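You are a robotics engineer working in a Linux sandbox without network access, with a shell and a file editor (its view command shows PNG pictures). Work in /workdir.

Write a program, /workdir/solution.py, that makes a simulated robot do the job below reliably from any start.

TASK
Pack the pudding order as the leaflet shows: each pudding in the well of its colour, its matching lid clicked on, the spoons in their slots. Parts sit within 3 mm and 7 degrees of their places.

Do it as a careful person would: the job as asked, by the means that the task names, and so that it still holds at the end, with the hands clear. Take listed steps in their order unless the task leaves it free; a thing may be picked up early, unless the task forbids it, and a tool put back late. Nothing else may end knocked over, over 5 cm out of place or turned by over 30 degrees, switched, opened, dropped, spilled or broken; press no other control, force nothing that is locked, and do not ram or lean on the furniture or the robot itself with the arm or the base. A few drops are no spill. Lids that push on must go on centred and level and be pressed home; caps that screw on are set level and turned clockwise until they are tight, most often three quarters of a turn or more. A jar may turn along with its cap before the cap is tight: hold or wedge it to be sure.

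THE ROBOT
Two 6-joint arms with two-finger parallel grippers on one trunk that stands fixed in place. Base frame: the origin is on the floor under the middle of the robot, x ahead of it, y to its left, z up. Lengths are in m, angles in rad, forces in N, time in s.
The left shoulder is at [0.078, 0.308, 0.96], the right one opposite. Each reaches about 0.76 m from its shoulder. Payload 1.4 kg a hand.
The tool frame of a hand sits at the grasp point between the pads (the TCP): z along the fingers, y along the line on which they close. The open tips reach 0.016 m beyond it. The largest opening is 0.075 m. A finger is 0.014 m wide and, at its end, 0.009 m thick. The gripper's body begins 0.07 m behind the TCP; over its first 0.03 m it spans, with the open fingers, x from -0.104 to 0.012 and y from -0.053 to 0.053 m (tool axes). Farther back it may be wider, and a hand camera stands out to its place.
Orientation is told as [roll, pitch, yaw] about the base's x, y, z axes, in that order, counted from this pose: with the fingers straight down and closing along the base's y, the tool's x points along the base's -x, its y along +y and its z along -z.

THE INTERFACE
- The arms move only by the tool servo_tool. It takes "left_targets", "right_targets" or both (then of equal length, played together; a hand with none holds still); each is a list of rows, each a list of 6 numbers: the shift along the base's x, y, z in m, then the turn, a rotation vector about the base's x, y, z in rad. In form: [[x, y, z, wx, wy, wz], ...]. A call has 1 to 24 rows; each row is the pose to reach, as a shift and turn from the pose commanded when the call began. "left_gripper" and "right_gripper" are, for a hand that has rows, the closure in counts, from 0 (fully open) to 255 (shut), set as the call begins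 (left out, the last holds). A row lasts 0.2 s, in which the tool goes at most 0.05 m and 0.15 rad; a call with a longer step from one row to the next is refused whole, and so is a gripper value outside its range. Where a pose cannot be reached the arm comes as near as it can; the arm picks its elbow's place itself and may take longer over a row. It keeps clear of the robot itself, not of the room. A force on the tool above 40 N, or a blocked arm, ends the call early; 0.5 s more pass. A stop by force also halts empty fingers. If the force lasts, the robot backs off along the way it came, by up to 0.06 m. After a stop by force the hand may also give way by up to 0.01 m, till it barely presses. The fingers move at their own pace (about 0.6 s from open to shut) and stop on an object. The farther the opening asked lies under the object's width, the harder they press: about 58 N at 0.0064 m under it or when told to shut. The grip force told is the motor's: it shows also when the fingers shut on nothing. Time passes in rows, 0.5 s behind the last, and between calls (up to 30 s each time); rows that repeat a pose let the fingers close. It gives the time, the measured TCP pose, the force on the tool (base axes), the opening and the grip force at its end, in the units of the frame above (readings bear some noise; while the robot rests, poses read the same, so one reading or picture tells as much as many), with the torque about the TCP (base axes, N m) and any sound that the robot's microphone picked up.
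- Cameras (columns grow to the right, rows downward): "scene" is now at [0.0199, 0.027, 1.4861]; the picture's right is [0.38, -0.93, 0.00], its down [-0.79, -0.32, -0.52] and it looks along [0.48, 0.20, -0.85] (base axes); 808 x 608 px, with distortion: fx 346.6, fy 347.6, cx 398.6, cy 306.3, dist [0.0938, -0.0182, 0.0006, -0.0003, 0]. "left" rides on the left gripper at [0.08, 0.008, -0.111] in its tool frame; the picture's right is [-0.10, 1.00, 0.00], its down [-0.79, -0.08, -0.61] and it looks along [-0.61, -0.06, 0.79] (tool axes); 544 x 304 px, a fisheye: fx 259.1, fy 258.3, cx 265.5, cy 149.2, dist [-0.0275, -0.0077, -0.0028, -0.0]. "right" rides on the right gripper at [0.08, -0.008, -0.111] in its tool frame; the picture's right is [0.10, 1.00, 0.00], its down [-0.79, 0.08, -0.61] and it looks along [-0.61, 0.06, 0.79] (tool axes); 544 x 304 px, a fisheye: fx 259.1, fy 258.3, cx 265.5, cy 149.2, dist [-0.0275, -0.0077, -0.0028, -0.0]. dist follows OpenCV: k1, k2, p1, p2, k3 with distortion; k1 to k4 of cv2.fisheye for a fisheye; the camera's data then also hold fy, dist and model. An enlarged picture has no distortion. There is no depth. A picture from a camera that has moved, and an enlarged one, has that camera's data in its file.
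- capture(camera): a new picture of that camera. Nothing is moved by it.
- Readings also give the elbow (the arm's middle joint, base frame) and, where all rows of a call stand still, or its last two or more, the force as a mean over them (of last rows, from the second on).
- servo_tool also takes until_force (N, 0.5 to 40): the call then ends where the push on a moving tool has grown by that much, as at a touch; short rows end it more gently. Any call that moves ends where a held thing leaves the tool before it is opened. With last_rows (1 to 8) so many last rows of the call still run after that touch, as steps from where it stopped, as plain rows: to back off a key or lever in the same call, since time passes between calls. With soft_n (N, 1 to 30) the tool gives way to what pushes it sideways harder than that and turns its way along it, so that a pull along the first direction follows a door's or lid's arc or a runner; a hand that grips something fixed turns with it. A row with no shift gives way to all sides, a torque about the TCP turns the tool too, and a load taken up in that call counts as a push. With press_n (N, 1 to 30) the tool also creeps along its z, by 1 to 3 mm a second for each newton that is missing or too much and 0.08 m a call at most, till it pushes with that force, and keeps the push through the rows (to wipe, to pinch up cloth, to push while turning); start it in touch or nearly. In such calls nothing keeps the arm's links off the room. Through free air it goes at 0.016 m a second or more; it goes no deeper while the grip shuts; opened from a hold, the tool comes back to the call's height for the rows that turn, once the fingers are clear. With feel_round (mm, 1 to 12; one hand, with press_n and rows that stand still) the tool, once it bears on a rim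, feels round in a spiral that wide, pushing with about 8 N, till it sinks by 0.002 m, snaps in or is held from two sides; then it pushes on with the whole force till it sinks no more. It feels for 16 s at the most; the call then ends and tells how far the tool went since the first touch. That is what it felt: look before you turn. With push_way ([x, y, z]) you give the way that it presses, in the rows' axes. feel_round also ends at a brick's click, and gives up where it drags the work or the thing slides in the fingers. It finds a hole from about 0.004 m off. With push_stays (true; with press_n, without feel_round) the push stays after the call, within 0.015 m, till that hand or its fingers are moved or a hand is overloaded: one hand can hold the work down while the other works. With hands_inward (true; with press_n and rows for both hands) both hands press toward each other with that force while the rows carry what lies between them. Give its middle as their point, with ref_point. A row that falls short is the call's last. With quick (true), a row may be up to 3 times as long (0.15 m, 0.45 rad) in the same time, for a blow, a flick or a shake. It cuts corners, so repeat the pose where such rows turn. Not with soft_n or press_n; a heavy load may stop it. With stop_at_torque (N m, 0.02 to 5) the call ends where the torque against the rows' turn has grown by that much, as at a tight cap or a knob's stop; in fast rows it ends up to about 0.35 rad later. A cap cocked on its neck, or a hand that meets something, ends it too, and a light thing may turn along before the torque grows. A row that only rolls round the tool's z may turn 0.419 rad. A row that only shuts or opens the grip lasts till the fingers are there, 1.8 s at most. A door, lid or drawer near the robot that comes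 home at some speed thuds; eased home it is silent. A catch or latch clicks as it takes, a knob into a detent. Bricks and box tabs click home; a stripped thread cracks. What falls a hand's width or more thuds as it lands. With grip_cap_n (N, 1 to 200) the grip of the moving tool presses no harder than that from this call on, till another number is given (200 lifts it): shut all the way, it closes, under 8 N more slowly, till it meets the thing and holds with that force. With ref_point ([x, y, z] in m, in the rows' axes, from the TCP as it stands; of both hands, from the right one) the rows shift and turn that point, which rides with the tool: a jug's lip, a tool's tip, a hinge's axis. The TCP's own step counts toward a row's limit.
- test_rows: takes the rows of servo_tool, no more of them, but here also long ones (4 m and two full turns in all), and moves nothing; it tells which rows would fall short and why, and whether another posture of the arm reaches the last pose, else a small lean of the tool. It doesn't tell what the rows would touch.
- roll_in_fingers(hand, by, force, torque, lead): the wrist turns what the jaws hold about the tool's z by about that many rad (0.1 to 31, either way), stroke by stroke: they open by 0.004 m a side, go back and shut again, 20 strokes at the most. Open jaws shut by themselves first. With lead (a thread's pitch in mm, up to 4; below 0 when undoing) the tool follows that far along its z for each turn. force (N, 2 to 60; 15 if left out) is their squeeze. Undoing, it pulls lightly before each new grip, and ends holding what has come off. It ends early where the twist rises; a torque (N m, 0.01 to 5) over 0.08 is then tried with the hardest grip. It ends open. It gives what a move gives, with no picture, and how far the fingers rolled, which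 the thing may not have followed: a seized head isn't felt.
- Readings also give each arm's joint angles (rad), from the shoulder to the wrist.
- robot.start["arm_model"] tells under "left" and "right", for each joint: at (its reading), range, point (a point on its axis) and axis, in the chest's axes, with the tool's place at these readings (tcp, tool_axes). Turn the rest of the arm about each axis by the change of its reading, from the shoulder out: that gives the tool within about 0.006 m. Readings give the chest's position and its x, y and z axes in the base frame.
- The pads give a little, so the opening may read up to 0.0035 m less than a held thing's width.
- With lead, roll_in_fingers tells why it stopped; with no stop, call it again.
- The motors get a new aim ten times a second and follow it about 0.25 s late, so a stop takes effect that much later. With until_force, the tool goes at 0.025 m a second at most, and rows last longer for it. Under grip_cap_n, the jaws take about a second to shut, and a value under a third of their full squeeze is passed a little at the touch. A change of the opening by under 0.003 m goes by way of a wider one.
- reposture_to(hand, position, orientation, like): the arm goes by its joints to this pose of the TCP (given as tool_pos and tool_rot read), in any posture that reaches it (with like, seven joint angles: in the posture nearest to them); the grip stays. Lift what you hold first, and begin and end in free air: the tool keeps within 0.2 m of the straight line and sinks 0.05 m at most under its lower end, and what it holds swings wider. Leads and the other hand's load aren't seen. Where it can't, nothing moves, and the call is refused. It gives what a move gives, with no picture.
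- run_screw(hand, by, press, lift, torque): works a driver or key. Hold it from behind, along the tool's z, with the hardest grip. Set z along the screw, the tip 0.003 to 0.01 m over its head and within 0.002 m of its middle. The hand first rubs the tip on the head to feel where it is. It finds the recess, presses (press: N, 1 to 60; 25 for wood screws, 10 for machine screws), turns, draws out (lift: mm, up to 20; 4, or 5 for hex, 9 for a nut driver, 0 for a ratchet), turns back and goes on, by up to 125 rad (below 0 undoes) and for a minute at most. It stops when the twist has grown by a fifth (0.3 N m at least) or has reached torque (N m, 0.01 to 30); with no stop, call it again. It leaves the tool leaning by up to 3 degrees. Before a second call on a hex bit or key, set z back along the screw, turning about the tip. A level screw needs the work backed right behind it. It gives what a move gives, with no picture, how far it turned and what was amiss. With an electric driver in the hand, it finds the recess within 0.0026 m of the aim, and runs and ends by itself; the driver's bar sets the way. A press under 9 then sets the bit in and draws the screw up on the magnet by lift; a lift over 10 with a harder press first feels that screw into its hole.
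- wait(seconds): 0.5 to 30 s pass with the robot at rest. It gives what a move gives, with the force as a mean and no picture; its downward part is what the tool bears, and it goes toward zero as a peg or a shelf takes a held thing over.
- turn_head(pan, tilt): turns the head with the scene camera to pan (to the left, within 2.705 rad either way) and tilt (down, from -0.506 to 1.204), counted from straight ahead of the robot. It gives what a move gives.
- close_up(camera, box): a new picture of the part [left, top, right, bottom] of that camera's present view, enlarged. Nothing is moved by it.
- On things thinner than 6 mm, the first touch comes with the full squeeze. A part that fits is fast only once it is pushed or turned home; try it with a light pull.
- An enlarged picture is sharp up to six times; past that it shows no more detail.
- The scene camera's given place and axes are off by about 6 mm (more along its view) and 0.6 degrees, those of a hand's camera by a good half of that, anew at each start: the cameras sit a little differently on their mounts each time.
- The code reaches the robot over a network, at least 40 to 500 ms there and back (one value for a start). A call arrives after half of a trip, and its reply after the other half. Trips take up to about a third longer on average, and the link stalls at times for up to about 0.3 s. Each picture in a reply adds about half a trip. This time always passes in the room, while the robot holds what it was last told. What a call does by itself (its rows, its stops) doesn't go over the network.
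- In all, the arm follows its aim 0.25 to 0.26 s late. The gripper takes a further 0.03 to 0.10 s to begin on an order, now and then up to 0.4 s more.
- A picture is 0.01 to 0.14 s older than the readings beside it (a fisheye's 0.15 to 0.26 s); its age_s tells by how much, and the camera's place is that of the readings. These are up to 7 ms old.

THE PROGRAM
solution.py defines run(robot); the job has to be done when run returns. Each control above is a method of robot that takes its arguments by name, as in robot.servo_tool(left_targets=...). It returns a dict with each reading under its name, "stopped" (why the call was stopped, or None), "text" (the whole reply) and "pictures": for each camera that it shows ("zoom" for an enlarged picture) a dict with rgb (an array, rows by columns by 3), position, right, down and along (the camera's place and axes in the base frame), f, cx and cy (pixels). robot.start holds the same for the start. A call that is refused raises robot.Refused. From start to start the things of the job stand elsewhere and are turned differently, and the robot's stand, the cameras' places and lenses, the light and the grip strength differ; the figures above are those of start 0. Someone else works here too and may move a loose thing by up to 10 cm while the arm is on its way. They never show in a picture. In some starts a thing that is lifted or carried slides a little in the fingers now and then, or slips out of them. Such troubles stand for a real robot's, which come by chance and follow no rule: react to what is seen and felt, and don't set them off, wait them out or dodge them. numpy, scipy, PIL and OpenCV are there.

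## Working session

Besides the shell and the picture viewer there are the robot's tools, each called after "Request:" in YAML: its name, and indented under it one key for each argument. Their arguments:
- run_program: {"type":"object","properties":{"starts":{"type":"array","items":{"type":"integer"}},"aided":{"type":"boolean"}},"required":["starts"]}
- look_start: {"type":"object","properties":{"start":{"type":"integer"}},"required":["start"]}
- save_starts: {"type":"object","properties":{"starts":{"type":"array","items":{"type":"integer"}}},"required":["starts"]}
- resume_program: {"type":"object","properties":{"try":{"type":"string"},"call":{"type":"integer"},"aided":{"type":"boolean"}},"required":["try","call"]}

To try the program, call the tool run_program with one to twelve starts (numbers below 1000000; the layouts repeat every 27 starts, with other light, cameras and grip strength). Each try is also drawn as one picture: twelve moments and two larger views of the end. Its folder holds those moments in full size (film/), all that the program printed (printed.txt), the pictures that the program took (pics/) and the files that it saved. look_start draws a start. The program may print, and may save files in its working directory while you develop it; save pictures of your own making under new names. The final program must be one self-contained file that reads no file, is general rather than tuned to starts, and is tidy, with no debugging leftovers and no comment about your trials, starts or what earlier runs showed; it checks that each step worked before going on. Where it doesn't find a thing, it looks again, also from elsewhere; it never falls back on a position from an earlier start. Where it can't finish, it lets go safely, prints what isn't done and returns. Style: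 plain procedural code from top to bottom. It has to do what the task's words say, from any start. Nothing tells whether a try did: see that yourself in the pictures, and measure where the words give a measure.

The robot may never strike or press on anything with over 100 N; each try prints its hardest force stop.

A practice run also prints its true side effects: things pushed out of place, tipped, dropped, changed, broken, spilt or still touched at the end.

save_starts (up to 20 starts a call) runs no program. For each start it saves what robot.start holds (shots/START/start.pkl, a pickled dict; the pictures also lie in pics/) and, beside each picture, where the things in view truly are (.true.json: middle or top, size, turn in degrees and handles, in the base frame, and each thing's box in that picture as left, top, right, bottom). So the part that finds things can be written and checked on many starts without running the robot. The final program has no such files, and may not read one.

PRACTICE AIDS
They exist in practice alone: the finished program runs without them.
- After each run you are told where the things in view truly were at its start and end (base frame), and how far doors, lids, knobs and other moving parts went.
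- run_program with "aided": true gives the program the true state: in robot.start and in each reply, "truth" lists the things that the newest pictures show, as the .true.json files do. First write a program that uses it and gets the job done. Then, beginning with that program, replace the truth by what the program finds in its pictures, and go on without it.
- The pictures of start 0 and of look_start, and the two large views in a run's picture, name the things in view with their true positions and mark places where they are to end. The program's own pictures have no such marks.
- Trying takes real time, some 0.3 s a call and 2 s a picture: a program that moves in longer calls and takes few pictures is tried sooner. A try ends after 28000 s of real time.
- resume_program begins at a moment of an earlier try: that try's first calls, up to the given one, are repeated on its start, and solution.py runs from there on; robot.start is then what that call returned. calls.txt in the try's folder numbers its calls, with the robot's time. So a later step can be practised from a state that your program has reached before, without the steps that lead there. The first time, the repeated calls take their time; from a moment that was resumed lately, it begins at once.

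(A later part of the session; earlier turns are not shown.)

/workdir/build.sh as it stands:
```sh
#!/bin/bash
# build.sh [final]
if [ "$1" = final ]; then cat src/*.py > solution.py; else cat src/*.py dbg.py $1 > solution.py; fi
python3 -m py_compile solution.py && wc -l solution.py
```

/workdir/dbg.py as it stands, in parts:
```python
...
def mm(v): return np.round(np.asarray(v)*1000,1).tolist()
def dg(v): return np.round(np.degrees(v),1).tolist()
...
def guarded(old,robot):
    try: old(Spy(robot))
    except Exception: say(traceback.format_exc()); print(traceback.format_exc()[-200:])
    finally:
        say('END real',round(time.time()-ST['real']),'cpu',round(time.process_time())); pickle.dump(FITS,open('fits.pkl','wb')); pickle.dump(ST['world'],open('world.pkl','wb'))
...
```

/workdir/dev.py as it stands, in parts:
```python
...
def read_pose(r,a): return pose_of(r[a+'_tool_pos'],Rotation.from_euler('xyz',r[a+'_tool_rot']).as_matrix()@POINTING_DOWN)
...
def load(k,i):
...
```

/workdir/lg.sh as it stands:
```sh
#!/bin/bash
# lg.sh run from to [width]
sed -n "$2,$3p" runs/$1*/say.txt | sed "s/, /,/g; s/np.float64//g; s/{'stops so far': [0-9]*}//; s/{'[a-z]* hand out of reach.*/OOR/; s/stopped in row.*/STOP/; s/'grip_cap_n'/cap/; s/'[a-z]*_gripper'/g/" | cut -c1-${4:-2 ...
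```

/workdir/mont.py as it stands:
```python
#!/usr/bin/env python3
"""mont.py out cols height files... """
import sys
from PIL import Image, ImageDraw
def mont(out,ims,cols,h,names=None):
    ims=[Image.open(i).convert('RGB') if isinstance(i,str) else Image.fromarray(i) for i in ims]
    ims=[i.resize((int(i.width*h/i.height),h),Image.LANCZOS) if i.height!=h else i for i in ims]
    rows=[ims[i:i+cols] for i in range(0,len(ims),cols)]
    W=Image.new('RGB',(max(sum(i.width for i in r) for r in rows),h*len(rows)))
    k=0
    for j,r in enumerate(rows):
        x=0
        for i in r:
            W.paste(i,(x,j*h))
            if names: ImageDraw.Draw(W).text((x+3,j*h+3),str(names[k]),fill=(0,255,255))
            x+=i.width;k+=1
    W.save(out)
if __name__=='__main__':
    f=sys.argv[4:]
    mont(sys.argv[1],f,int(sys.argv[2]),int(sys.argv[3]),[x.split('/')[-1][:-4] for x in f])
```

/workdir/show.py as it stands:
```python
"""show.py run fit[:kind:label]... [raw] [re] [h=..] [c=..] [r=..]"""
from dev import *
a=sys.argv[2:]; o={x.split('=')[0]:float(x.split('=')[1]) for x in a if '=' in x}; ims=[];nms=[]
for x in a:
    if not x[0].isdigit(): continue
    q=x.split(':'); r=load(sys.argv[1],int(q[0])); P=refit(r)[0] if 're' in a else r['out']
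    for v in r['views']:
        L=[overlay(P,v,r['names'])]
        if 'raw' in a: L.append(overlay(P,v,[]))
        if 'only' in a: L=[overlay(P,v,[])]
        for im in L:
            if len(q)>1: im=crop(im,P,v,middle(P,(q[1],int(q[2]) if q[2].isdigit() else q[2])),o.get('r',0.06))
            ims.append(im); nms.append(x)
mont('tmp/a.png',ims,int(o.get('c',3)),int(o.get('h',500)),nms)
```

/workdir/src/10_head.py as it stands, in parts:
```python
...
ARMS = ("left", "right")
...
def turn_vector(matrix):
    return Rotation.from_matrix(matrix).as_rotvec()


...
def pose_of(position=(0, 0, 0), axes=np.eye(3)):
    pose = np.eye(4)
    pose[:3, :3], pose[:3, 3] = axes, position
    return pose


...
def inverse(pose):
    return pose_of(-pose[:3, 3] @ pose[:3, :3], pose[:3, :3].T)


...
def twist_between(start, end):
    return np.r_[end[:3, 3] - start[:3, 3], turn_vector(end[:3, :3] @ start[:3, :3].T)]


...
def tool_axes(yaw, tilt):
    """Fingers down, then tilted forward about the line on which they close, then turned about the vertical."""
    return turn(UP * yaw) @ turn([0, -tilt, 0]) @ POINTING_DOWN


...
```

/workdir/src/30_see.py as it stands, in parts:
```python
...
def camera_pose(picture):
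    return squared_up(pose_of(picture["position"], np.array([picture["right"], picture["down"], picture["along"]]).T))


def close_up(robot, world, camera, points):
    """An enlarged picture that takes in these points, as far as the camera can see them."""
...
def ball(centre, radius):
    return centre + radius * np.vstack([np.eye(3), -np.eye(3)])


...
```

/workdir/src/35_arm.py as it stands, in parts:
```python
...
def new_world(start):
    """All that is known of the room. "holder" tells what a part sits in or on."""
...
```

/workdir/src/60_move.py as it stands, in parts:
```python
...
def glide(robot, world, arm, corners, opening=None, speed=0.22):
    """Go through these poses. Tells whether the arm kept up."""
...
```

```bash
cd /workdir; ls shots | tr '\n' ' '; cat dev.py | head -60; cat > tmp/gm.py <<'E'
import sys; sys.path.insert(0,'.')
from dev import *
import pickle,glob
for d in sorted(glob.glob('shots/*'),key=lambda s:int(s.split('/')[1]))[:14]:
    st=pickle.load(open(d+'/start.pkl','rb'))
    o=[]
    for a in ARMS:
        m=inverse(read_pose(st,a))@camera_pose(st['pictures'][a])
        o.append((np.round(m[:3,3]*1000,1).tolist(),np.round(np.degrees(turn_vector(m[:3,:3])),2).tolist()))
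    print(d,o)
for d in sorted(glob.glob('runs/031*')):
    w=pickle.load(open(d+'/world.pkl','rb'))
    print(d,[(np.round(w[a]['given mount'][:3,3]*1000,1).tolist(),np.round(np.degrees(turn_vector(w[a]['given mount'][:3,:3])),2).tolist()) for a in ARMS])
E
export OMP_NUM_THREADS=1 OPENBLAS_NUM_THREADS=1; python3 tmp/gm.py
```

```text
0 1 10 11 12 13 14 15 16 17 18 19 2 20 21 22 23 24 25 26 27 28 29 3 30 31 32 33 34 35 36 37 38 39 4 5 6 7 8 9 """offline helpers"""
import glob, pickle, json, sys, time
import numpy as np, cv2
from mont import mont
exec(compile(''.join(open(f).read() for f in sorted(glob.glob('src/*.py'))),'all','exec'))
def as_view(p,cam):
    return {"camera":("camera",cam),"given":camera_pose(p),"f":p["f"],"centre":np.array([p["cx"],p["cy"]]),"image":cv2.GaussianBlur(p["rgb"].astype(np.float32)+8,(0,0),0.8),"rgb":p["rgb"]}
def undist(p,cam,f,size,aim=(0,0)):
    c=np.array(size)/2-f*np.array(aim); x,y=np.meshgrid((np.arange(size[0])-c[0])/f,(np.arange(size[1])-c[1])/f); r=np.hypot(x,y)+1e-9
    b=np.arctan(r) if p['model']=='fisheye' else r; b=b*(1+p['dist'][0]*b*b+p['dist'][1]*b**4)
    im=cv2.remap(p['rgb'],(p['cx']+p['f']*x/r*b).astype('f4'),(p['cy']+p['fy']*y/r*b).astype('f4'),cv2.INTER_CUBIC)
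    return as_view({**p,'rgb':im,'f':f,'cx':c[0],'cy':c[1]},cam)
def overlay(poses,view,names,k=2):
    im=cv2.resize(view['rgb'] if 'rgb' in view else np.clip(view['image']-8,0,255).astype('u1'),None,fx=k,fy=k,interpolation=cv2.INTER_CUBIC)
    for n in names:
        for m in nearby_edges(poses,view,n,0.001):
            good=((np.abs(m['offsets'])<1.2)&(m['merits']>0)).any(1)
            for u,g in zip(m['pixels'],good): cv2.circle(im,tuple(np.round((u+.5)*k-.5).astype(int).tolist()),2 if k>=2 else 1,(0,255,255) if g else (255,0,0),-1)
    return im
def read_pose(r,a): return pose_of(r[a+'_tool_pos'],Rotation.from_euler('xyz',r[a+'_tool_rot']).as_matrix()@POINTING_DOWN)
import os
def rundir(k):
    k=str(k)
    if k.startswith('runs'): return k
    q=k.split('.'); return sorted(glob.glob(f'runs/{int(q[0]):03d}_'+(f'start{q[1]}' if len(q)>1 else '*')))[0]
_c={}
def fits(k):
    if k not in _c: _c[k]=pickle.load(open(rundir(k)+'/fits.pkl','rb'))
    return _c[k]
def load(k,i):
    r=dict(fits(k)[i]); Z=sorted(glob.glob(rundir(k)+'/pics/*_zoom.png'),key=lambda f:int(os.path.basename(f).split('_')[0])); V=[]
    for v in r['views']:
        rgb=cv2.imread(Z[v['id']-1])[...,::-1].copy(); V.append({**v,'rgb':rgb,'image':cv2.GaussianBlur(rgb.astype(np.float32)+8,(0,0),0.8)})
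    r['views']=V
    def nrm(p):
        u,_,vt=np.linalg.svd(p[:3,:3]); return pose_of(p[:3,3],u@vt if np.abs(p[:3,:3]@p[:3,:3].T-np.eye(3)).max()<0.3 else spin(heading(p))[:3,:3])
    r['poses']={k:nrm(p) for k,p in r['poses'].items()}; r['out']={k:nrm(p) for k,p in r['out'].items()}
    r['movers']=[{**m,'frame':nrm(m['frame'])} for m in r['movers']]
    return r
import copy
def refit(r):
    by={v['id']:v for v in r['views']}
    return fit(r['poses'],r['views'],r['names'],copy.deepcopy(r['movers']),[(by[i],g,s) for i,g,s in r['sweeps']])
def crop(im,P,v,c,rad,k=2):
    u=project(P,v,np.array([c]))[0]*k; s=int(k*v['f']*rad/seen_from(P[v['camera']],np.array(c))[2])
    return cv2.getRectSubPix(im,(2*s,2*s),(float(u[0]),float(u[1])))
shots/0 [([79.9, 8.4, -111.0], [-28.44, -31.41, 91.83]), ([81.1, -7.7, -111.4], [-30.62, -27.75, 81.16])]
shots/1 [([80.0, 8.2, -110.7], [-28.34, -31.25, 91.82]), ([80.9, -8.2, -111.4], [-30.62, -27.57, 81.17])]
shots/2 [([80.2, 7.6, -110.7], [-28.47, -31.41, 91.7]), ([80.2, -7.3, -111.7], [-30.63, -27.76, 81.06])]
shots/3 [([79.9, 7.7, -110.8], [-28.39, -31.35, 91.73]), ([80.8, -7.4, -111.4], [-30.55, -27.7, 81.09])]
shots/4 [([79.8, 7.9, -110.7], [-28.48, -31.31, 91.79]), ([81.1, -7.7, -111.3], [-30.65, -27.66, 81.1])]
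shots/5 [([80.2, 8.7, -110.7], [-28.35, -31.43, 91.86]), ([80.6, -9.0, -111.7], [-30.54, -27.8, 81.15])]
shots/6 [([79.9, 7.5, -110.8], [-28.52, -31.4, 91.77]), ([81.0, -7.1, -111.1], [-30.64, -27.86, 81.11])]
shots/7 [([80.1, 7.9, -110.8], [-28.41, -31.38, 91.91]), ([81.0, -8.0, -111.2], [-30.57, -27.76, 81.2])]
shots/8 [([79.8, 8.1, -110.5], [-28.42, -31.37, 91.7]), ([80.9, -7.6, -111.6], [-30.55, -27.71, 81.1])]
shots/9 [([81.0, 7.8, -111.0], [-28.46, -31.33, 91.76]), ([79.5, -8.0, -111.7], [-30.63, -27.67, 81.04])]
shots/10 [([80.3, 7.3, -110.6], [-28.45, -31.32, 91.78]), ([80.2, -7.1, -111.4], [-30.53, -27.64, 81.1])]
shots/11 [([80.1, 8.2, -111.0], [-28.43, -31.25, 91.74]), ([80.6, -8.5, -111.5], [-30.5, -27.68, 81.07])]
shots/12 [([80.0, 7.7, -110.8], [-28.5, -31.35, 91.84]), ([81.2, -7.7, -111.1], [-30.63, -27.69, 81.09])]
shots/13 [([80.6, 7.3, -111.0], [-28.43, -31.39, 91.71]), ([80.1, -7.1, -111.5], [-30.51, -27.68, 81.12])]
runs/031_start112 [([80.1, 7.6, -110.8], [-28.35, -31.39, 91.65]), ([80.7, -7.1, -111.5], [-30.5, -27.71, 81.02])]
runs/031_start113 [([80.5, 8.3, -110.9], [-28.32, -31.37, 91.78]), ([80.1, -8.5, -111.6], [-30.48, -27.63, 81.03])]
runs/031_start116 [([79.8, 8.2, -110.8], [-28.36, -31.39, 91.72]), ([81.0, -8.4, -111.3], [-30.59, -27.72, 81.07])]
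runs/031_start118 [([80.2, 8.0, -110.4], [-28.39, -31.46, 91.83]), ([81.1, -8.1, -111.5], [-30.44, -27.75, 81.16])]
runs/031_start119 [([80.4, 7.4, -110.9], [-28.46, -31.37, 91.75]), ([80.2, -7.1, -111.7], [-30.52, -27.72, 81.15])]
runs/031_start121 [([80.4, 7.2, -111.1], [-28.62, -31.27, 91.78]), ([80.2, -6.9, -111.4], [-30.69, -27.73, 81.04])]
runs/031_start123 [([79.9, 7.6, -110.6], [-28.6, -31.3, 91.78]), ([81.1, -7.1, -111.5], [-30.64, -27.66, 81.1])]
runs/031_start124 [([80.6, 8.5, -110.5], [-28.45, -31.36, 91.79]), ([80.9, -8.7, -111.5], [-30.58, -27.69, 81.17])]
runs/031_start125 [([80.9, 8.0, -110.8], [-28.53, -31.4, 91.71]), ([79.6, -8.3, -111.4], [-30.65, -27.73, 81.01])]
runs/031_start176 [([80.5, 8.1, -111.0], [-28.44, -31.35, 91.74]), ([80.0, -8.2, -111.2], [-30.57, -27.75, 81.08])]
runs/031_start201 [([80.2, 8.3, -110.9], [-28.36, -31.3, 91.77]), ([80.5, -8.9, -111.5], [-30.57, -27.7, 81.13])]
runs/031_start203 [([80.3, 7.3, -110.9], [-28.51, -31.37, 91.77]), ([80.8, -7.4, -111.6], [-30.59, -27.74, 81.12])]
```

```bash
cd /workdir; cat > exp_off.py <<'E'

def _exp(robot):
    world=new_world(robot.start)
    for arm,sg in (('right',-1),('left',1)):
        for place,yaw,tilt in (((0.33,0.33,0.96),0,0),((0.45,0.2,0.93),-0.5,0.3),((0.5,0.05,0.93),-1.57,0.5),((0.5,0.05,0.935),-1.57,0.5),((0.502,0.052,0.93),-1.57,0.5),((0.6,0.3,0.93),0,0.7),((0.4,0.45,0.93),0.8,0.1),((0.33,0.33,0.96),0,0)):
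            glide(robot,world,arm,[pose_of((place[0],place[1]*sg,place[2]),tool_axes(yaw*sg,tilt))])
            r0=world[arm]['reading']
            v=close_up(robot,world,arm,ball(world['poses']['hand',arm][:3,3],0.03)); c0=v['given']@inverse(world[arm]['given mount'])
            r1=read_pose(robot.wait(seconds=0.5),arm)
            r2=read_pose(robot.wait(seconds=1),arm)
            v=close_up(robot,world,arm,ball(world['poses']['hand',arm][:3,3],0.03)); c1=v['given']@inverse(world[arm]['given mount'])
            f=lambda a,b:(mm(twist_between(a,b)[:3]),dg(twist_between(a,b)[3:]))
            print(arm,place,'cam0',*f(r0,c0),'w1',*f(r0,r1),'w2',*f(r0,r2),'cam1-w2',*f(r2,c1))
def run(robot): guarded(_exp,robot)
E
./build.sh exp_off.py
```

```text
1745 solution.py
```

Request:
run_program:
  starts: [121]

```text
start 121: the program ran to its end; ended at 111 s after 80 calls; force stops 0; side effects: none; picture: runs/032_start121/film.png
truly, at the start (base frame, m): matcha pudding middle [0.299, 0.212, 0.778], turned -26.0 degrees; mango pudding middle [0.608, 0.268, 0.778], turned 143.0 degrees; berry pudding middle [0.243, 0.402, 0.778], turned 27.0 degrees; cocoa pudding middle [0.435, 0.346, 0.778], turned -160.0 degrees; birch spoon middle [0.51, 0.3, 0.795], turned -90.0 degrees; birch spoon middle [0.51, 0.24, 0.795], turned -90.0 degrees; birch spoon middle [0.51, -0.12, 0.795], turned -90.0 degrees; birch spoon middle [0.51, -0.18, 0.795], turned -90.0 degrees; green pudding lid middle [0.4, -0.193, 0.755], turned -170.0 degrees; yellow pudding lid middle [0.578, -0.201, 0.755], turned -108.0 degrees; pink pudding lid middle [0.57, -0.089, 0.755], turned 173.0 degrees; brown pudding lid middle [0.297, -0.117, 0.755], turned 81.0 degrees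; pulp carrier middle [0.38, 0.06, 0.764], turned -90.0 degrees; pudding board middle [0.435, 0.06, 0.758], turned -90.0 degrees
truly, at the end (base frame, m): matcha pudding middle [0.299, 0.212, 0.778], turned -26.0 degrees; mango pudding middle [0.608, 0.268, 0.778], turned 143.0 degrees; berry pudding middle [0.243, 0.402, 0.778], turned 27.0 degrees; cocoa pudding middle [0.435, 0.346, 0.778], turned -160.0 degrees; birch spoon middle [0.51, 0.3, 0.795], turned -90.0 degrees; birch spoon middle [0.51, 0.24, 0.795], turned -90.0 degrees; birch spoon middle [0.51, -0.12, 0.795], turned -90.0 degrees; birch spoon middle [0.51, -0.18, 0.795], turned -90.0 degrees; green pudding lid middle [0.4, -0.193, 0.755], turned -170.0 degrees; yellow pudding lid middle [0.578, -0.201, 0.755], turned -108.0 degrees; pink pudding lid middle [0.57, -0.089, 0.755], turned 173.0 degrees; brown pudding lid middle [0.297, -0.117, 0.755], turned 81.0 degrees; pulp carrier middle [0.38, 0.06, 0.764], turned -90.0 degrees; pudding board middle [0.435, 0.06, 0.758], turned -90.0 degrees
.1] w1 [0.0, 0.0, 0.2] [0.0, -0.0, -0.1] w2 [0.1, 0.1, 0.4] [0.0, -0.0, -0.1] cam1-w2 [1.5, 0.5, 0.2] [-0.0, -0.1, -0.0]
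right (0.5, 0.05, 0.935) cam0 [1.5, 0.9, -0.1] [-0.0, -0.1, -0.1] w1 [0.0, 0.1, 0.2] [0.0, -0.1, -0.1] w2 [0.1, 0.1, 0.2] [0.0, -0.1, -0.1] cam1-w2 [1.4, 0.9, -0.2] [-0.0, -0.1, -0.1]
right (0.502, 0.052, 0.93) cam0 [1.1, 1.0, -0.2] [-0.1, -0.1, -0.1] w1 [-0.3, 0.1, -0.1] [0.0, 0.0, 0.0] w2 [-0.3, 0.1, 0.0] [-0.0, -0.0, -0.1] cam1-w2 [1.5, 0.8, -0.1] [-0.1, -0.1, -0.0]
right (0.6, 0.3, 0.93) cam0 [0.8, -0.1, -0.1] [0.1, -0.0, -0.1] w1 [0.1, 0.3, -0.1] [0.0, 0.0, 0.0] w2 [0.1, 0.2, -0.1] [0.0, 0.0, -0.1] cam1-w2 [0.8, -0.4, -0.0] [0.1, -0.0, -0.0]
right (0.4, 0.45, 0.93) cam0 [-1.4, 0.1, -0.7] [0.1, 0.2, -0.1] w1 [-0.7, 0.1, -0.6] [0.0, 0.2, -0.0] w2 [-0.7, 0.1, -0.6] [0.0, 0.2, -0.0] cam1-w2 [-0.9, -0.0, -0.1] [0.1, 0.0, -0.1]
right (0.33, 0.33, 0.96) cam0 [-0.3, -0.3, 0.0] [0.1, 0.1, -0.1] w1 [-0.2, -0.1, 0.0] [0.1, 0.1, 0.1] w2 [-0.2, 0.0, 0.0] [0.1, 0.1, 0.1] cam1-w2 [-0.1, -0.0, -0.1] [-0.0, -0.0, -0.1]
left (0.33, 0.33, 0.96) cam0 [-0.1, -0.3, 0.0] [-0.1, -0.0, 0.0] w1 [0.0, -0.2, 0.1] [0.0, 0.0, 0.0] w2 [0.0, -0.2, 0.0] [0.0, 0.0, 0.0] cam1-w2 [-0.2, -0.1, -0.1] [-0.1, -0.0, 0.0]
left (0.45, 0.2, 0.93) cam0 [0.2, -0.3, -0.3] [-0.1, 0.0, -0.0] w1 [0.1, -0.1, 0.1] [-0.2, -0.0, -0.0] w2 [0.1, -0.2, 0.1] [-0.2, -0.0, -0.0] cam1-w2 [0.1, -0.3, -0.2] [0.1, 0.1, -0.0]
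left (0.5, 0.05, 0.93) cam0 [-0.0, -0.9, -0.6] [0.1, -0.0, -0.1] w1 [-0.3, -0.4, 0.1] [0.0, -0.1, 0.1] w2 [-0.2, -0.5, 0.1] [0.0, -0.1, 0.1] cam1-w2 [0.3, -0.6, -0.7] [0.1, 0.1, -0.2]
left (0.5, 0.05, 0.935) cam0 [0.1, -0.5, -0.8] [0.2, 0.0, -0.1] w1 [0.1, 0.0, 0.0] [0.0, 0.0, 0.0] w2 [0.1, -0.1, 0.0] [-0.0, -0.1, 0.1] cam1-w2 [0.0, -0.4, -0.8] [0.2, 0.1, -0.1]
left (0.502, 0.052, 0.93) cam0 [0.3, -0.4, -0.7] [0.2, 0.0, -0.0] w1 [0.0, 0.0, -0.1] [0.0, 0.0, 0.0] w2 [0.0, 0.1, -0.2] [0.0, 0.0, 0.0] cam1-w2 [0.3, -0.4, -0.6] [0.2, 0.0, -0.0]
left (0.6, 0.3, 0.93) cam0 [0.4, 0.0, 0.1] [0.0, -0.0, -0.1] w1 [0.3, 0.0, 0.4] [0.1, -0.1, 0.1] w2 [0.4, 0.0, 0.5] [0.1, -0.1, 0.1] cam1-w2 [0.1, 0.2, -0.4] [-0.1, 0.1, -0.2]
left (0.4, 0.45, 0.93) cam0 [-0.4, 0.1, -0.5] [-0.0, -0.0, -0.0] w1 [-0.1, 0.1, -0.2] [-0.0, 0.2, 0.0] w2 [-0.1, 0.1, -0.2] [-0.0, 0.2, 0.0] cam1-w2 [-0.3, 0.0, -0.2] [-0.0, -0.2, -0.0]
left (0.33, 0.33, 0.96) cam0 [0.1, 0.0, -0.3] [-0.2, -0.1, 0.0] w1 [0.0, 0.0, 0.0] [-0.1, -0.0, 0.1] w2 [0.0, 0.0, -0.1] [-0.1, -0.0, 0.1] cam1-w2 [-0.0, 0.0, -0.3] [-0.0, -0.1, -0.1]
```

```bash
cd /workdir; export OMP_NUM_THREADS=1 OPENBLAS_NUM_THREADS=1; ls runs/031_start203/ runs/031_start203/pics | head -20; python3 show.py 31.203 123 raw c=2 h=600 && echo ok
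```

```text
runs/031_start203/:
calls.txt
film
film.png
fits.pkl
pics
printed.txt
say.txt
solution.py
world.pkl

runs/031_start203/pics:
000_left.json
000_left.png
000_right.json
000_right.png
000_scene.json
000_scene.png
007_zoom.json
007_zoom.png
ok
```

View /workdir/tmp/a.png

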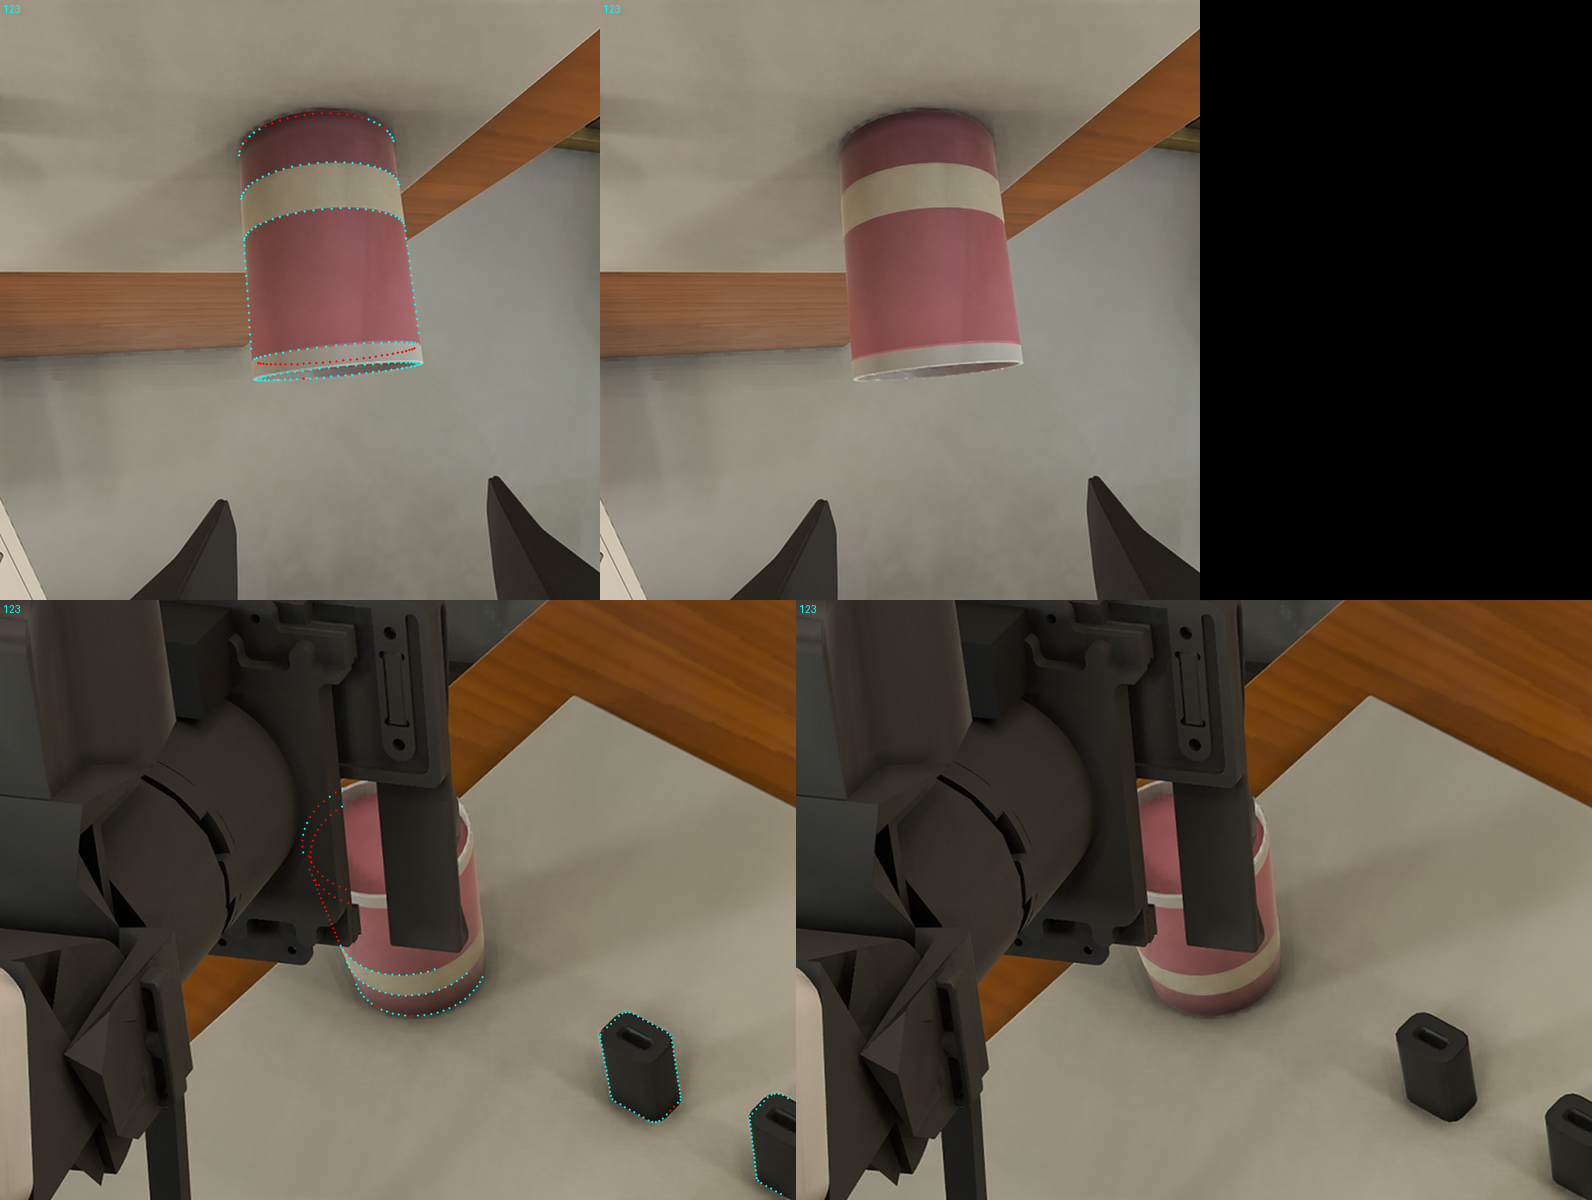

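```bash
cd /workdir; for d in runs/0{1,2,3}*; do [ -f $d/say.txt ] || continue; n=$(grep -c "PICK" $d/say.txt); r=$(grep "RAISE" $d/say.txt | grep -i "slipped\|left the\|not seen in the hand" | head -3 | sed 's/.*RAISE//' | cut -c1-90 | tr '\n' '|'); [ -n "$r" ] && echo "$d picks=$n $r => $(tail -1 $d/printed.txt | cut -c1-80)"; done; ls runs | wc -l; for d in runs/0{1,2,3}*; do [ -f $d/printed.txt ] && echo "$d $(tail -1 $d/printed.txt | cut -c1-70)"; done | grep -v "is packed" | tail -40
```

```text
runs/010_start0 picks=19  it is not seen in the hand| it is not seen in the hand| => not done: [('lid', 'matcha'), ('lid', 'mango'), ('lid', 'cocoa')]
runs/011_start31 picks=17  it is not seen in the hand| it is not seen in the hand| it is not seen in the hand| => not done: [('lid', 'mango'), ('lid', 'cocoa')]
runs/013_start39 picks=6  the left arm was stopped: stopped in row 1 (left hand): the held thing left the tool; the| it has slipped out of the fingers| the right arm was stopped: stopped in row 1 (right hand): the held thing left the tool; t| => 
runs/015_start30 picks=17  the left arm was stopped: stopped in row 4 (left hand): the held thing left the tool; the| => Not packed: spoon 0
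runs/015_start45 picks=13  the left arm was stopped: stopped in row 4 (left hand): the held thing left the tool; the| the left arm was stopped: stopped in row 7 (left hand): the held thing left the tool; the| => Not packed: spoon 0
runs/016_start1 picks=2  it has slipped in the fingers| the left arm was stopped: stopped in row 2 (left hand): the held thing left the tool; the| => 
runs/017_start23 picks=4  the left arm was stopped: stopped in row 4 (left hand): the held thing left the tool; the| the left arm was stopped: stopped in row 8 (left hand): the held thing left the tool; the| the left arm was stopped: stopped in row 4 (left hand): the held thing left the tool; the| => 
runs/017_start24 picks=4  the right arm was stopped: stopped in row 2 (right hand): the held thing left the tool; t| the left arm was stopped: stopped in row 4 (left hand): the held thing left the tool; the| => 
runs/019_start60 picks=10  it is not seen in the hand| => Not packed: cup mango, lid mango, lid cocoa
runs/019_start66 picks=16  the left arm was stopped: stopped in row 3 (left hand): the held thing left the tool; the| => Not packed: spoon 2
runs/019_start68 picks=15  it is not seen in the hand| it is not seen in the hand| it is not seen in the hand| => Not packed: cup berry, lid cocoa, lid berry
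runs/023_start83 picks=13  the left arm was stopped: stopped in row 9 (left hand): the held thing left the tool; the| => The order is packed.
runs/027_start2 picks=0  the left arm was stopped: stopped in row 1 (left hand): the held thing left the tool; the| => spoon 0 - the left arm was stopped: stopped in row 1 (left hand): the held thing
runs/028_start81 picks=6  the left arm was stopped: stopped in row 1 (left hand): the held thing left the tool; the| => Not packed: spoon 0, spoon 1, spoon 2, spoon 3, cup matcha, cup mango, cup cocoa
runs/028_start90 picks=6  the left arm was stopped: stopped in row 1 (left hand): the held thing left the tool; the| => Not packed: spoon 0, spoon 1, spoon 2, spoon 3, cup mango, cup cocoa, cup berry,
95
runs/013_start41 not done: [('cup', 'berry'), ('lid', 'cocoa'), ('lid', 'berry')]
runs/014_start39 
runs/014_start41 
runs/015_start30 Not packed: spoon 0
runs/015_start41 Not packed: cup berry, lid berry
runs/015_start45 Not packed: spoon 0
runs/016_start1 
runs/016_start25 
runs/017_start23 
runs/017_start24 
runs/019_start55 Not packed: spoon 2, cup matcha, cup mango, cup cocoa, cup berry, lid 
runs/019_start60 Not packed: cup mango, lid mango, lid cocoa
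runs/019_start63 Not packed: spoon 3
runs/019_start66 Not packed: spoon 2
runs/019_start68 Not packed: cup berry, lid cocoa, lid berry
runs/019_start73 Not packed: spoon 3
runs/019_start74 Not packed: spoon 0, spoon 1, spoon 2, spoon 3, cup matcha, cup mango,
runs/020_start55 
runs/021_start55 
runs/021_start63 
runs/021_start72 
runs/021_start74 
runs/023_start147 Not packed: spoon 3
runs/023_start95 Not packed: cup berry, lid berry
runs/024_start122 Not packed: spoon 0, spoon 1, spoon 2, spoon 3, cup matcha, cup mango,
runs/024_start41 Not packed: spoon 0, spoon 1, spoon 2, spoon 3, cup matcha, cup mango,
runs/024_start68 Not packed: spoon 0, spoon 1, spoon 2, spoon 3, cup matcha, cup mango,
runs/024_start95 Not packed: spoon 0, spoon 1, spoon 2, spoon 3, cup matcha, cup mango,
runs/025_start95 
runs/026_start87 
runs/026_start99 
runs/027_start2 spoon 0 - the left arm was stopped: stopped in row 1 (left hand): the 
runs/027_start29 
runs/028_start81 Not packed: spoon 0, spoon 1, spoon 2, spoon 3, cup matcha, cup mango,
runs/028_start90 Not packed: spoon 0, spoon 1, spoon 2, spoon 3, cup mango, cup cocoa, 
runs/029_start41 Not packed: lid cocoa
runs/029_start95 Not packed: lid cocoa
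runs/030_start95 Not packed: lid cocoa, lid berry
runs/031_start203 Not packed: cup berry, lid berry
runs/032_start121 left (0.33, 0.33, 0.96) cam0 [0.1, 0.0, -0.3] [-0.2, -0.1, 0.0] w1 [0.
```

```bash
cd /workdir; for r in 015_start30 015_start45 019_start66 023_start83 023_start147; do echo "== $r"; grep -n "PICK\|RAISE\|PUT\|FORGET" runs/$r/say.txt | sed "s/, /,/g; s/np.float64//g" | grep -B3 -A3 -m2 "RAISE" | cut -c1-200; done
```

```text
== 015_start30
16:[6 7] PICK spoon:1 r 58 0.003 spin 44.1 cost 0.1 stand:1 [671.1,12.1,748.0] real 95
49:[41 94] RAISE the right arm was stopped: stopped in row 2 (right hand): the arm was blocked; the commanded pose is now the measured one
56:[47 103] PICK spoon:1 r 65 0.003 spin 43.4 cost 0.1 stand:1 [670.2,12.0,749.2] real 266
67:[57 147] PUT spoon:1 r 65 0.003 spin 44.2 cost 0.1 slot:0
85:[75 174] PICK spoon:2 r 30 0.003 spin 44.0 cost 0.1 stand:2 [412.4,-239.4,748.2] real 394
94:[83 206] PUT spoon:2 r 30 0.003 spin 44.7 cost 0.0 slot:1
109:[98 230] PICK spoon:0 l 78 0.022 spin -23.2 cost 1.5 stand:0 [714.0,53.8,748.5] real 503
122:[111 276] PUT spoon:0 l 78 0.022 spin -22.3 cost 2.3 slot:3
133:[121 292] RAISE the left arm was stopped: stopped in row 4 (left hand): the held thing left the tool; the commanded pose is now the measured one
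136:[124 294] FORGET spoon:0
154:[139 330] PICK spoon:0 r 10 0.003 spin 44.7 cost 0.0 slot:3 [470.1,-124.7,751.2] real 664
157:[142 336] FORGET spoon:0
== 015_start45
16:[6 7] PICK spoon:0 l 60 0.022 spin -36.4 cost 0.2 stand:0 [713.7,61.0,748.2] real 99
39:[26 74] PUT spoon:0 l 60 0.022 spin -36.4 cost 0.0 slot:0
43:[30 82] RAISE the left arm was stopped: stopped in row 4 (left hand): the held thing left the tool; the commanded pose is now the measured one
46:[33 84] FORGET spoon:0
84:[68 158] PICK spoon:1 r 58 0.003 spin 43.8 cost 0.2 stand:1 [671.5,18.5,748.3] real 362
98:[82 195] PUT spoon:1 r 58 0.003 spin 45.0 cost 0.1 slot:0
--
296:[261 547] PUT cup:mango r 42 0.053 spin 16.9 cost 0.1 well:mango
312:[273 568] PICK cup:cocoa l 32 0.053 spin -7.7 cost 0.0 None [621.8,224.0,747.9] real 1143
320:[279 591] PUT cup:cocoa l 32 0.053 spin -43.9 cost 0.0 well:cocoa
322:[280 593] RAISE the left arm was stopped: stopped in row 7 (left hand): the held thing left the tool; the commanded pose is now the measured one
325:[282 595] FORGET cup:cocoa
333:[287 604] PICK cup:cocoa l 42 0.053 spin -7.4 cost 0.0 None [632.9,225.1,748.0] real 1194
343:[295 627] PUT cup:cocoa l 42 0.053 spin -43.9 cost 0.0 well:cocoa
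== 019_start66
64:[50 174] PICK spoon:0 r 40 0.003 spin 44.8 cost 0.1 stand:2 [489.3,-164.4,748.0] real 512
73:[58 208] PUT spoon:0 r 40 0.003 spin 45.2 cost 0.1 slot:1
89:[74 237] PICK spoon:2 l 78 0.022 spin -22.6 cost 0.5 stand:0 [785.0,134.5,748.0] real 640
101:[85 269] RAISE the left arm was stopped: stopped in row 3 (left hand): the held thing left the tool; the commanded pose is now the measured one
104:[90 271] FORGET spoon:2
144:[127 357] PICK spoon:1 r 30 0.003 spin 45.4 cost 0.1 stand:3 [446.7,-207.2,748.2] real 868
153:[135 377] PUT spoon:1 r 30 0.003 spin 45.4 cost 0.0 slot:3
202:[181 474] PICK spoon:2 r 30 0.003 spin 45.4 cost 0.5 slot:2 [572.5,-19.8,752.4] real 1091
206:[185 482] FORGET spoon:2
207:[185 482] RAISE it is not where it was seen
246:[221 565] PICK spoon:2 r 30 0.003 spin 44.8 cost 0.9 slot:2 [572.4,-19.7,752.2] real 1228
249:[224 571] FORGET spoon:2
250:[224 571] RAISE it is not where it was seen
== 023_start83
132:[121 281] PUT spoon:2 l 30 0.003 spin -90.1 cost 0.3 slot:0
155:[145 313] PICK cup:matcha l 32 0.053 spin -2.2 cost 0.0 None [639.3,277.9,748.1] real 757
163:[151 330] PUT cup:matcha l 32 0.053 spin -16.8 cost 0.0 well:matcha
165:[152 333] RAISE the left arm was stopped: stopped in row 9 (left hand): the held thing left the tool; the commanded pose is now the measured one
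168:[155 335] FORGET cup:matcha
175:[161 345] PICK cup:matcha l 42 0.053 spin -5.3 cost 0.0 None [650.2,245.1,748.0] real 812
184:[168 364] PUT cup:matcha l 42 0.053 spin -31.8 cost 0.0 well:matcha
== 023_start147
143:[129 313] FORGET spoon:3
175:[156 367] PICK spoon:3 r 30 0.003 spin 45.4 cost 0.0 slot:3 [544.4,-40.5,751.2] real 793
179:[160 375] FORGET spoon:3
180:[160 375] RAISE it is not where it was seen
216:[193 444] PICK spoon:3 r 40 0.003 spin 45.4 cost 0.0 slot:3 [544.3,-40.4,751.2] real 924
220:[197 451] FORGET spoon:3
221:[197 451] RAISE it is not where it was seen
261:[234 532] PICK spoon:2 r 30 0.003 spin 45.7 cost 0.1 stand:3 [449.3,-199.0,748.2] real 1067
270:[242 550] PUT spoon:2 r 30 0.003 spin 45.5 cost 0.0 slot:3
308:[286 651] RAISE it does not go into its place
```

```bash
cd /workdir; grep -n "PICK\|RAISE\|PUT\|FORGET\|SEAT" runs/023_start147/say.txt | sed "s/, /,/g; s/np.float64//g" | head -14 | cut -c1-200; ./lg.sh 023_start147 112 146 220; echo; ./lg.sh 015_start45 30 46 200
```

```text
21:[11 47]  SEAT spoon:0 stand:1 [-0.0,0.1,-0.0] 0.1 False
24:[14 56] PICK spoon:0 l 70 0.022 spin -44.7 cost 0.5 stand:1 [743.5,101.3,748.1] real 261
41:[27 96] PUT spoon:0 l 70 0.022 spin -44.5 cost 2.2 slot:0
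56:[43 119]  SEAT spoon:0 slot:0 [1.0,-1.1,0.2] 1.5 True
60:[47 129] PICK spoon:3 l 78 0.022 spin -27.9 cost 0.8 stand:0 [785.6,144.3,748.3] real 402
80:[63 170] PUT spoon:3 l 78 0.022 spin -27.5 cost 4.9 slot:3
104:[89 208]  SEAT spoon:3 slot:3 [0.7,0.4,0.3] 0.3 True
112:[97 238]  SEAT spoon:1 stand:2 [-0.5,0.3,0.8] 0.6 False
116:[101 248] PICK spoon:1 r 40 0.003 spin 45.5 cost 0.1 stand:2 [490.6,-155.7,748.6] real 607
125:[109 276] PUT spoon:1 r 40 0.003 spin 45.5 cost 0.0 slot:1
140:[125 303]  SEAT spoon:1 slot:1 [0.7,0.3,0.1] 0.3 True
143:[129 313] FORGET spoon:3
175:[156 367] PICK spoon:3 r 30 0.003 spin 45.4 cost 0.0 slot:3 [544.4,-40.5,751.2] real 793
179:[160 375] FORGET spoon:3
[97 238]  SEAT spoon:1 stand:2 [-0.5,0.3,0.8] 0.6 False
[98 247]   servo r 21 cmd [-315.1,-506.4,20.8] [6.0,11.0,-110.0] miss [-0.6,0.3,-1.6] [-0.2,-0.0,0.3] F [0.8,0.4,-0.1] w 75.0 0.0   
[99 248]   servo r 2 cmd [-16.9,-5.0,0.8] [0.4,0.0,-4.0] miss [0.4,0.2,-0.5] [0.1,-0.2,0.1] F [0.7,-3.0,-0.5] w 75.0 0.0   
[101 248] SURVEY fit101 fits 1 carrier 0.93 [-0.0,-0.1] s/cumat=0.90 s/cuman=0.86 s/cucoc=0.89 s/cuber=0.95 s/limat=0.93 s/liman=0.92 s/licoc=0.91 s/liber=0.92 s/sp0=0.99 s/sp1=0.97 s/sp2=0.96 s/sp3=0.60 unconfirmed [] n
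[101 248] PICK spoon:1 r 40 0.003 spin 45.5 cost 0.1 stand:2 [490.6,-155.7,748.6] real 607
[102 263]   servo r 21 cmd [372.2,350.2,-59.0] [-12.7,-42.7,115.2] miss [-3.8,-0.8,1.4] [-0.0,0.3,-0.7] F [-1.9,-0.6,-0.3] w 25.4 0.0 {g: 170}  
[104 263] LOOK fit102 r spoon:1 ok hand [1.8,0.4,0.3] [0.5,0.4,0.3] bias [3.3,2.7,-7.1] [-2.6,1.6,0.6]  target [0.3,0.2,-0.4] [-0.4,0.2,0.3] fix [0.88,0.89] r/cuman=0.79 r/cucoc=0.86 r/limat=0.83 r/sp1=1.00 r/sp2=0.93 r/
[105 268]   servo r 8 cmd [3.1,1.3,-45.7] [-0.9,-0.3,0.8] miss [4.1,2.4,0.4] [0.4,-0.2,0.6] F [-0.6,-0.8,1.2] w 25.4 0.0   
[106 270]   servo r 2 cmd [-3.4,-2.0,-1.9] [-0.2,0.1,-0.4] miss [0.4,-0.0,-1.3] [-0.0,0.2,0.3] F [0.7,0.8,0.1] w 25.4 0.2   
[106 270]  homed [-1.1,-0.5,0.8] in 1
[107 273]   servo r 1 cmd [0.0,0.0,0.0] [0.0,0.0,0.0] miss [-1.0,-1.0,-1.2] [-0.3,-0.1,-0.2] F [-0.6,-0.2,0.3] w 2.1 19.1 {cap: 18,g: 255}  
[108 275]   servo r 3 cmd [-0.1,-0.0,20.0] [-0.0,-0.0,-0.0] miss [0.0,0.6,-3.7] [0.0,0.2,0.1] F [0.1,0.3,-1.4] w 2.1 19.0   
[109 276]   servo r 4 cmd [-0.2,-0.7,35.3] [-0.0,-0.2,-0.1] miss [-2.2,0.3,-0.9] [-0.1,0.6,0.1] F [-1.3,-1.0,-2.3] w 2.1 18.8   
[109 276] PUT spoon:1 r 40 0.003 spin 45.5 cost 0.0 slot:1
[110 281]   servo r 16 cmd [111.2,174.0,5.7] [0.8,-0.0,-0.0] miss [2.6,-2.3,4.0] [0.1,-0.5,-0.2] F [-3.5,-1.3,0.7] w 2.1 19.2   
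[112 281] LOOK fit103 r slot:1 ok hand [-2.5,1.3,-0.9] [-0.3,0.2,0.1] bias [1.7,2.6,-9.0] [-3.5,1.2,0.5]  target [0.0,0.0,0.0] [0.0,0.0,0.0] inhand [-0.6,-0.1,0.1] [0.2,-0.4,0.5] fix [0.94,0.91] r/cuman=0.75 r/cucoc=0.96
[113 286]   servo r 3 cmd [-0.3,1.2,-17.7] [-0.2,0.4,0.6] miss [0.4,0.3,3.2] [0.3,-0.5,-0.3] F [-4.0,-2.6,-0.1] w 2.1 19.3   
[114 287]   servo r 2 cmd [-0.5,-0.3,-4.9] [-0.2,0.3,0.2] miss [0.1,0.4,2.0] [-0.1,-0.2,0.0] F [0.4,-1.0,0.4] w 2.1 19.1   
[114 287]  homed [-0.5,-0.4,-3.3] in 1
[116 287] LOOK fit106 r slot:1 ok hand [0.4,-0.4,-0.0] [0.1,-0.0,-0.1] bias [2.1,2.1,-9.0] [-3.4,1.2,0.4]  target [0.0,0.0,0.0] [0.0,0.0,0.0] inhand [0.2,0.2,-0.2] [0.0,0.1,0.3] fix [0.93,0.91] r/cuman=0.74 r/sp0=0.82 r/
[117 294]   servo r 2 cmd [0.0,0.0,-11.0] [0.0,0.0,0.0] miss [-1.4,-0.9,-3.4] [-0.1,0.3,0.0] F [-6.5,-4.5,0.2] w 2.1 19.5   
[118 296]   servo r 2 cmd [0.0,0.0,-11.0] [0.0,0.0,0.0] miss [1.6,0.5,2.6] [0.1,-0.3,0.0] F [-1.8,-0.6,0.2] w 2.1 19.1   
[119 297]   servo r 2 cmd [0.0,0.4,-11.0] [0.0,0.0,0.0] miss [-1.3,-0.0,-1.6] [-0.1,0.3,-0.0] F [-4.7,-2.4,-0.2] w 2.1 18.9   
[120 298]   servo r 2 cmd [0.9,0.4,-11.0] [0.0,0.0,0.0] miss [0.7,0.5,8.2] [0.2,-0.4,0.1] F [-5.7,-4.0,1.9] w 2.1 19.2   
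[121 299]   servo r 1 cmd [0.0,0.0,5.8] [0.0,0.0,0.0] miss [0.5,-0.3,-4.9] [0.1,-0.1,0.0] F [-3.6,-1.8,0.5] w 2.1 19.0   
[122 301]   servo r 1 cmd [0.0,0.0,0.0] [0.0,0.0,0.0] miss [-0.4,-0.8,-0.8] [-0.3,0.2,-0.0] F [-1.2,-0.9,0.4] w 15.2 0.0 {cap: 200,g: 204}  
[123 303]   servo r 5 cmd [-0.3,-0.2,50.0] [0.0,-0.0,-0.0] miss [-2.1,-0.5,-12.1] [-0.5,1.0,0.2] F [0.2,0.5,-0.7] w 15.2 0.0   
[125 303] LOOK fit107 r spoon:1 ok hand [-0.5,0.0,-0.6] [-0.1,0.0,0.0] bias [1.5,2.0,-9.5] [-3.5,1.2,0.5]  target [0.4,0.3,0.1] [-0.1,0.4,-0.7] fix [0.91,0.91] r/cuman=0.88 r/sp0=0.97 r/sp1=0.90 r/sp3=0.50 s/cuman=0.91 s
[125 303]  SEAT spoon:1 slot:1 [0.7,0.3,0.1] 0.3 True
[126 311]   servo r 21 cmd [-338.3,-405.2,51.9] [2.0,30.8,-90.3] miss [0.4,1.1,6.6] [-0.0,-0.9,0.1] F [0.0,0.0,-1.2] w 15.2 0.1   
[127 313]   servo r 7 cmd [-145.4,-119.8,13.5] [6.3,4.5,-29.1] miss [1.0,-0.5,-0.7] [-0.0,0.2,-0.2] F [0.3,-1.3,-0.8] w 15.2 0.2   
[129 313] FORGET spoon:3
[129 313]   seek spoon:3 scene 10 [(0.45,112),(0.24,114),(0.23,109),(0.18,110)] False
[129 313]   seek spoon:3 scene 10 [(0.45,122),(0.24,124),(0.23,119),(0.18,120)] False
[129 313] SURVEY fit108 fits 21 carrier 0.94 [0.1,0.5] s/cumat=0.90 s/cuman=0.84 s/cucoc=0.89 s/cuber=0.96 s/limat=0.93 s/liman=0.92 s/licoc=0.92 s/liber=0.91 s/sp0=0.99 s/sp1=0.94 s/sp2=0.96 s/sp3=0.16 unconfirmed ['spo

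[20 65]   servo l 2 cmd [-0.2,0.0,-10.0] [0.0,0.1,-0.1] miss [-0.2,0.8,-0.0] [0.0,0.0,0.0] F [-2.7,-0.9,0.7] w 43.7 0.0   
[20 65]  homed [0.1,-0.8,-3.9] in 1
[21 66]   servo l 2 cmd [0.0,-0.5,-10.0] [-0.0,0.0,-0.1] miss [-0.3,0.5,-0.0] [0.0,0.1,0.1] F [-0.2,-0.4,1.5] w 43.7 0.0   
[22 67]   servo l 2 cmd [0.3,-0.6,-4.7] [-0.0,-0.1,-0.1] miss [-0.6,0.0,-1.8] [0.1,0.4,0.0] F [-1.9,0.4,1.0] w 43.7 0.0   
[22 67]  homed [0.6,-0.2,0.6] in 2
[23 70]   servo l 1 cmd [0.0,0.0,0.0] [0.0,0.0,0.0] miss [0.4,-0.2,-2.3] [-0.1,-0.4,-0.0] F [0.3,0.0,-0.1] w 21.0 15.6 {cap: 18,g: 255}  
[24 71]   servo l 3 cmd [0.1,-0.0,20.0] [-0.0,-0.0,0.0] miss [-1.3,0.5,-10.9] [0.2,0.4,-0.0] F [1.9,-0.8,-1.0] w 21.0 16.1   
[25 73]   servo l 3 cmd [1.4,-0.5,20.0] [-0.2,-0.4,0.0] miss [0.4,1.6,0.1] [0.3,0.8,0.1] F [-8.5,2.0,0.1] w 21.0 16.0   
[26 74]   servo l 3 cmd [-0.3,-1.6,23.2] [-0.3,-0.8,-0.1] miss [0.9,-0.6,4.5] [-0.3,-0.5,0.1] F [6.4,-1.1,-1.2] w 21.0 15.7   
[26 74] PUT spoon:0 l 60 0.022 spin -36.4 cost 0.0 slot:0
[27 78]   servo l 17 cmd [-159.6,-96.7,-0.6] [0.7,0.9,0.9] miss [-0.3,-3.3,9.2] [-0.5,-0.9,-0.6] F [3.7,-1.0,0.2] w 21.0 15.9   
[29 78] LOOK fit64 l slot:0 ok hand [1.6,-1.2,2.6] [-0.1,0.1,-0.1] bias [-5.2,-6.1,7.9] [1.6,-3.5,-1.2]  target [0.0,0.0,0.0] [0.0,0.0,0.0] inhand [-2.3,-1.5,0.6] [0.5,-1.1,-0.6] fix [0.95,0.88] l/cum
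[30 82]   servo l 4 cmd [-2.1,3.5,-26.5] [1.9,1.2,0.8] miss [0.1,-1.4,7.5] [-0.5,-0.1,0.1] F [0.6,1.0,-0.5] w 7.8 0.0  STOP
[30 82] RAISE the left arm was stopped: STOP
[31 84]   wait 0.0 75.0 None
[33 84] LOOK fit67 l None ok hand [-0.2,0.2,-0.8] [-0.1,-0.0,0.0] bias [-5.3,-6.1,7.0] [1.6,-3.5,-1.2]  inhand [-0.8,1.5,-2.1] [0.0,-1.1,-0.1] fix [0.81,0.72] l/cuman=0.86 l/liber=0.74 l/sp0=0.14 s/cu
[33 84] FORGET spoon:0
```

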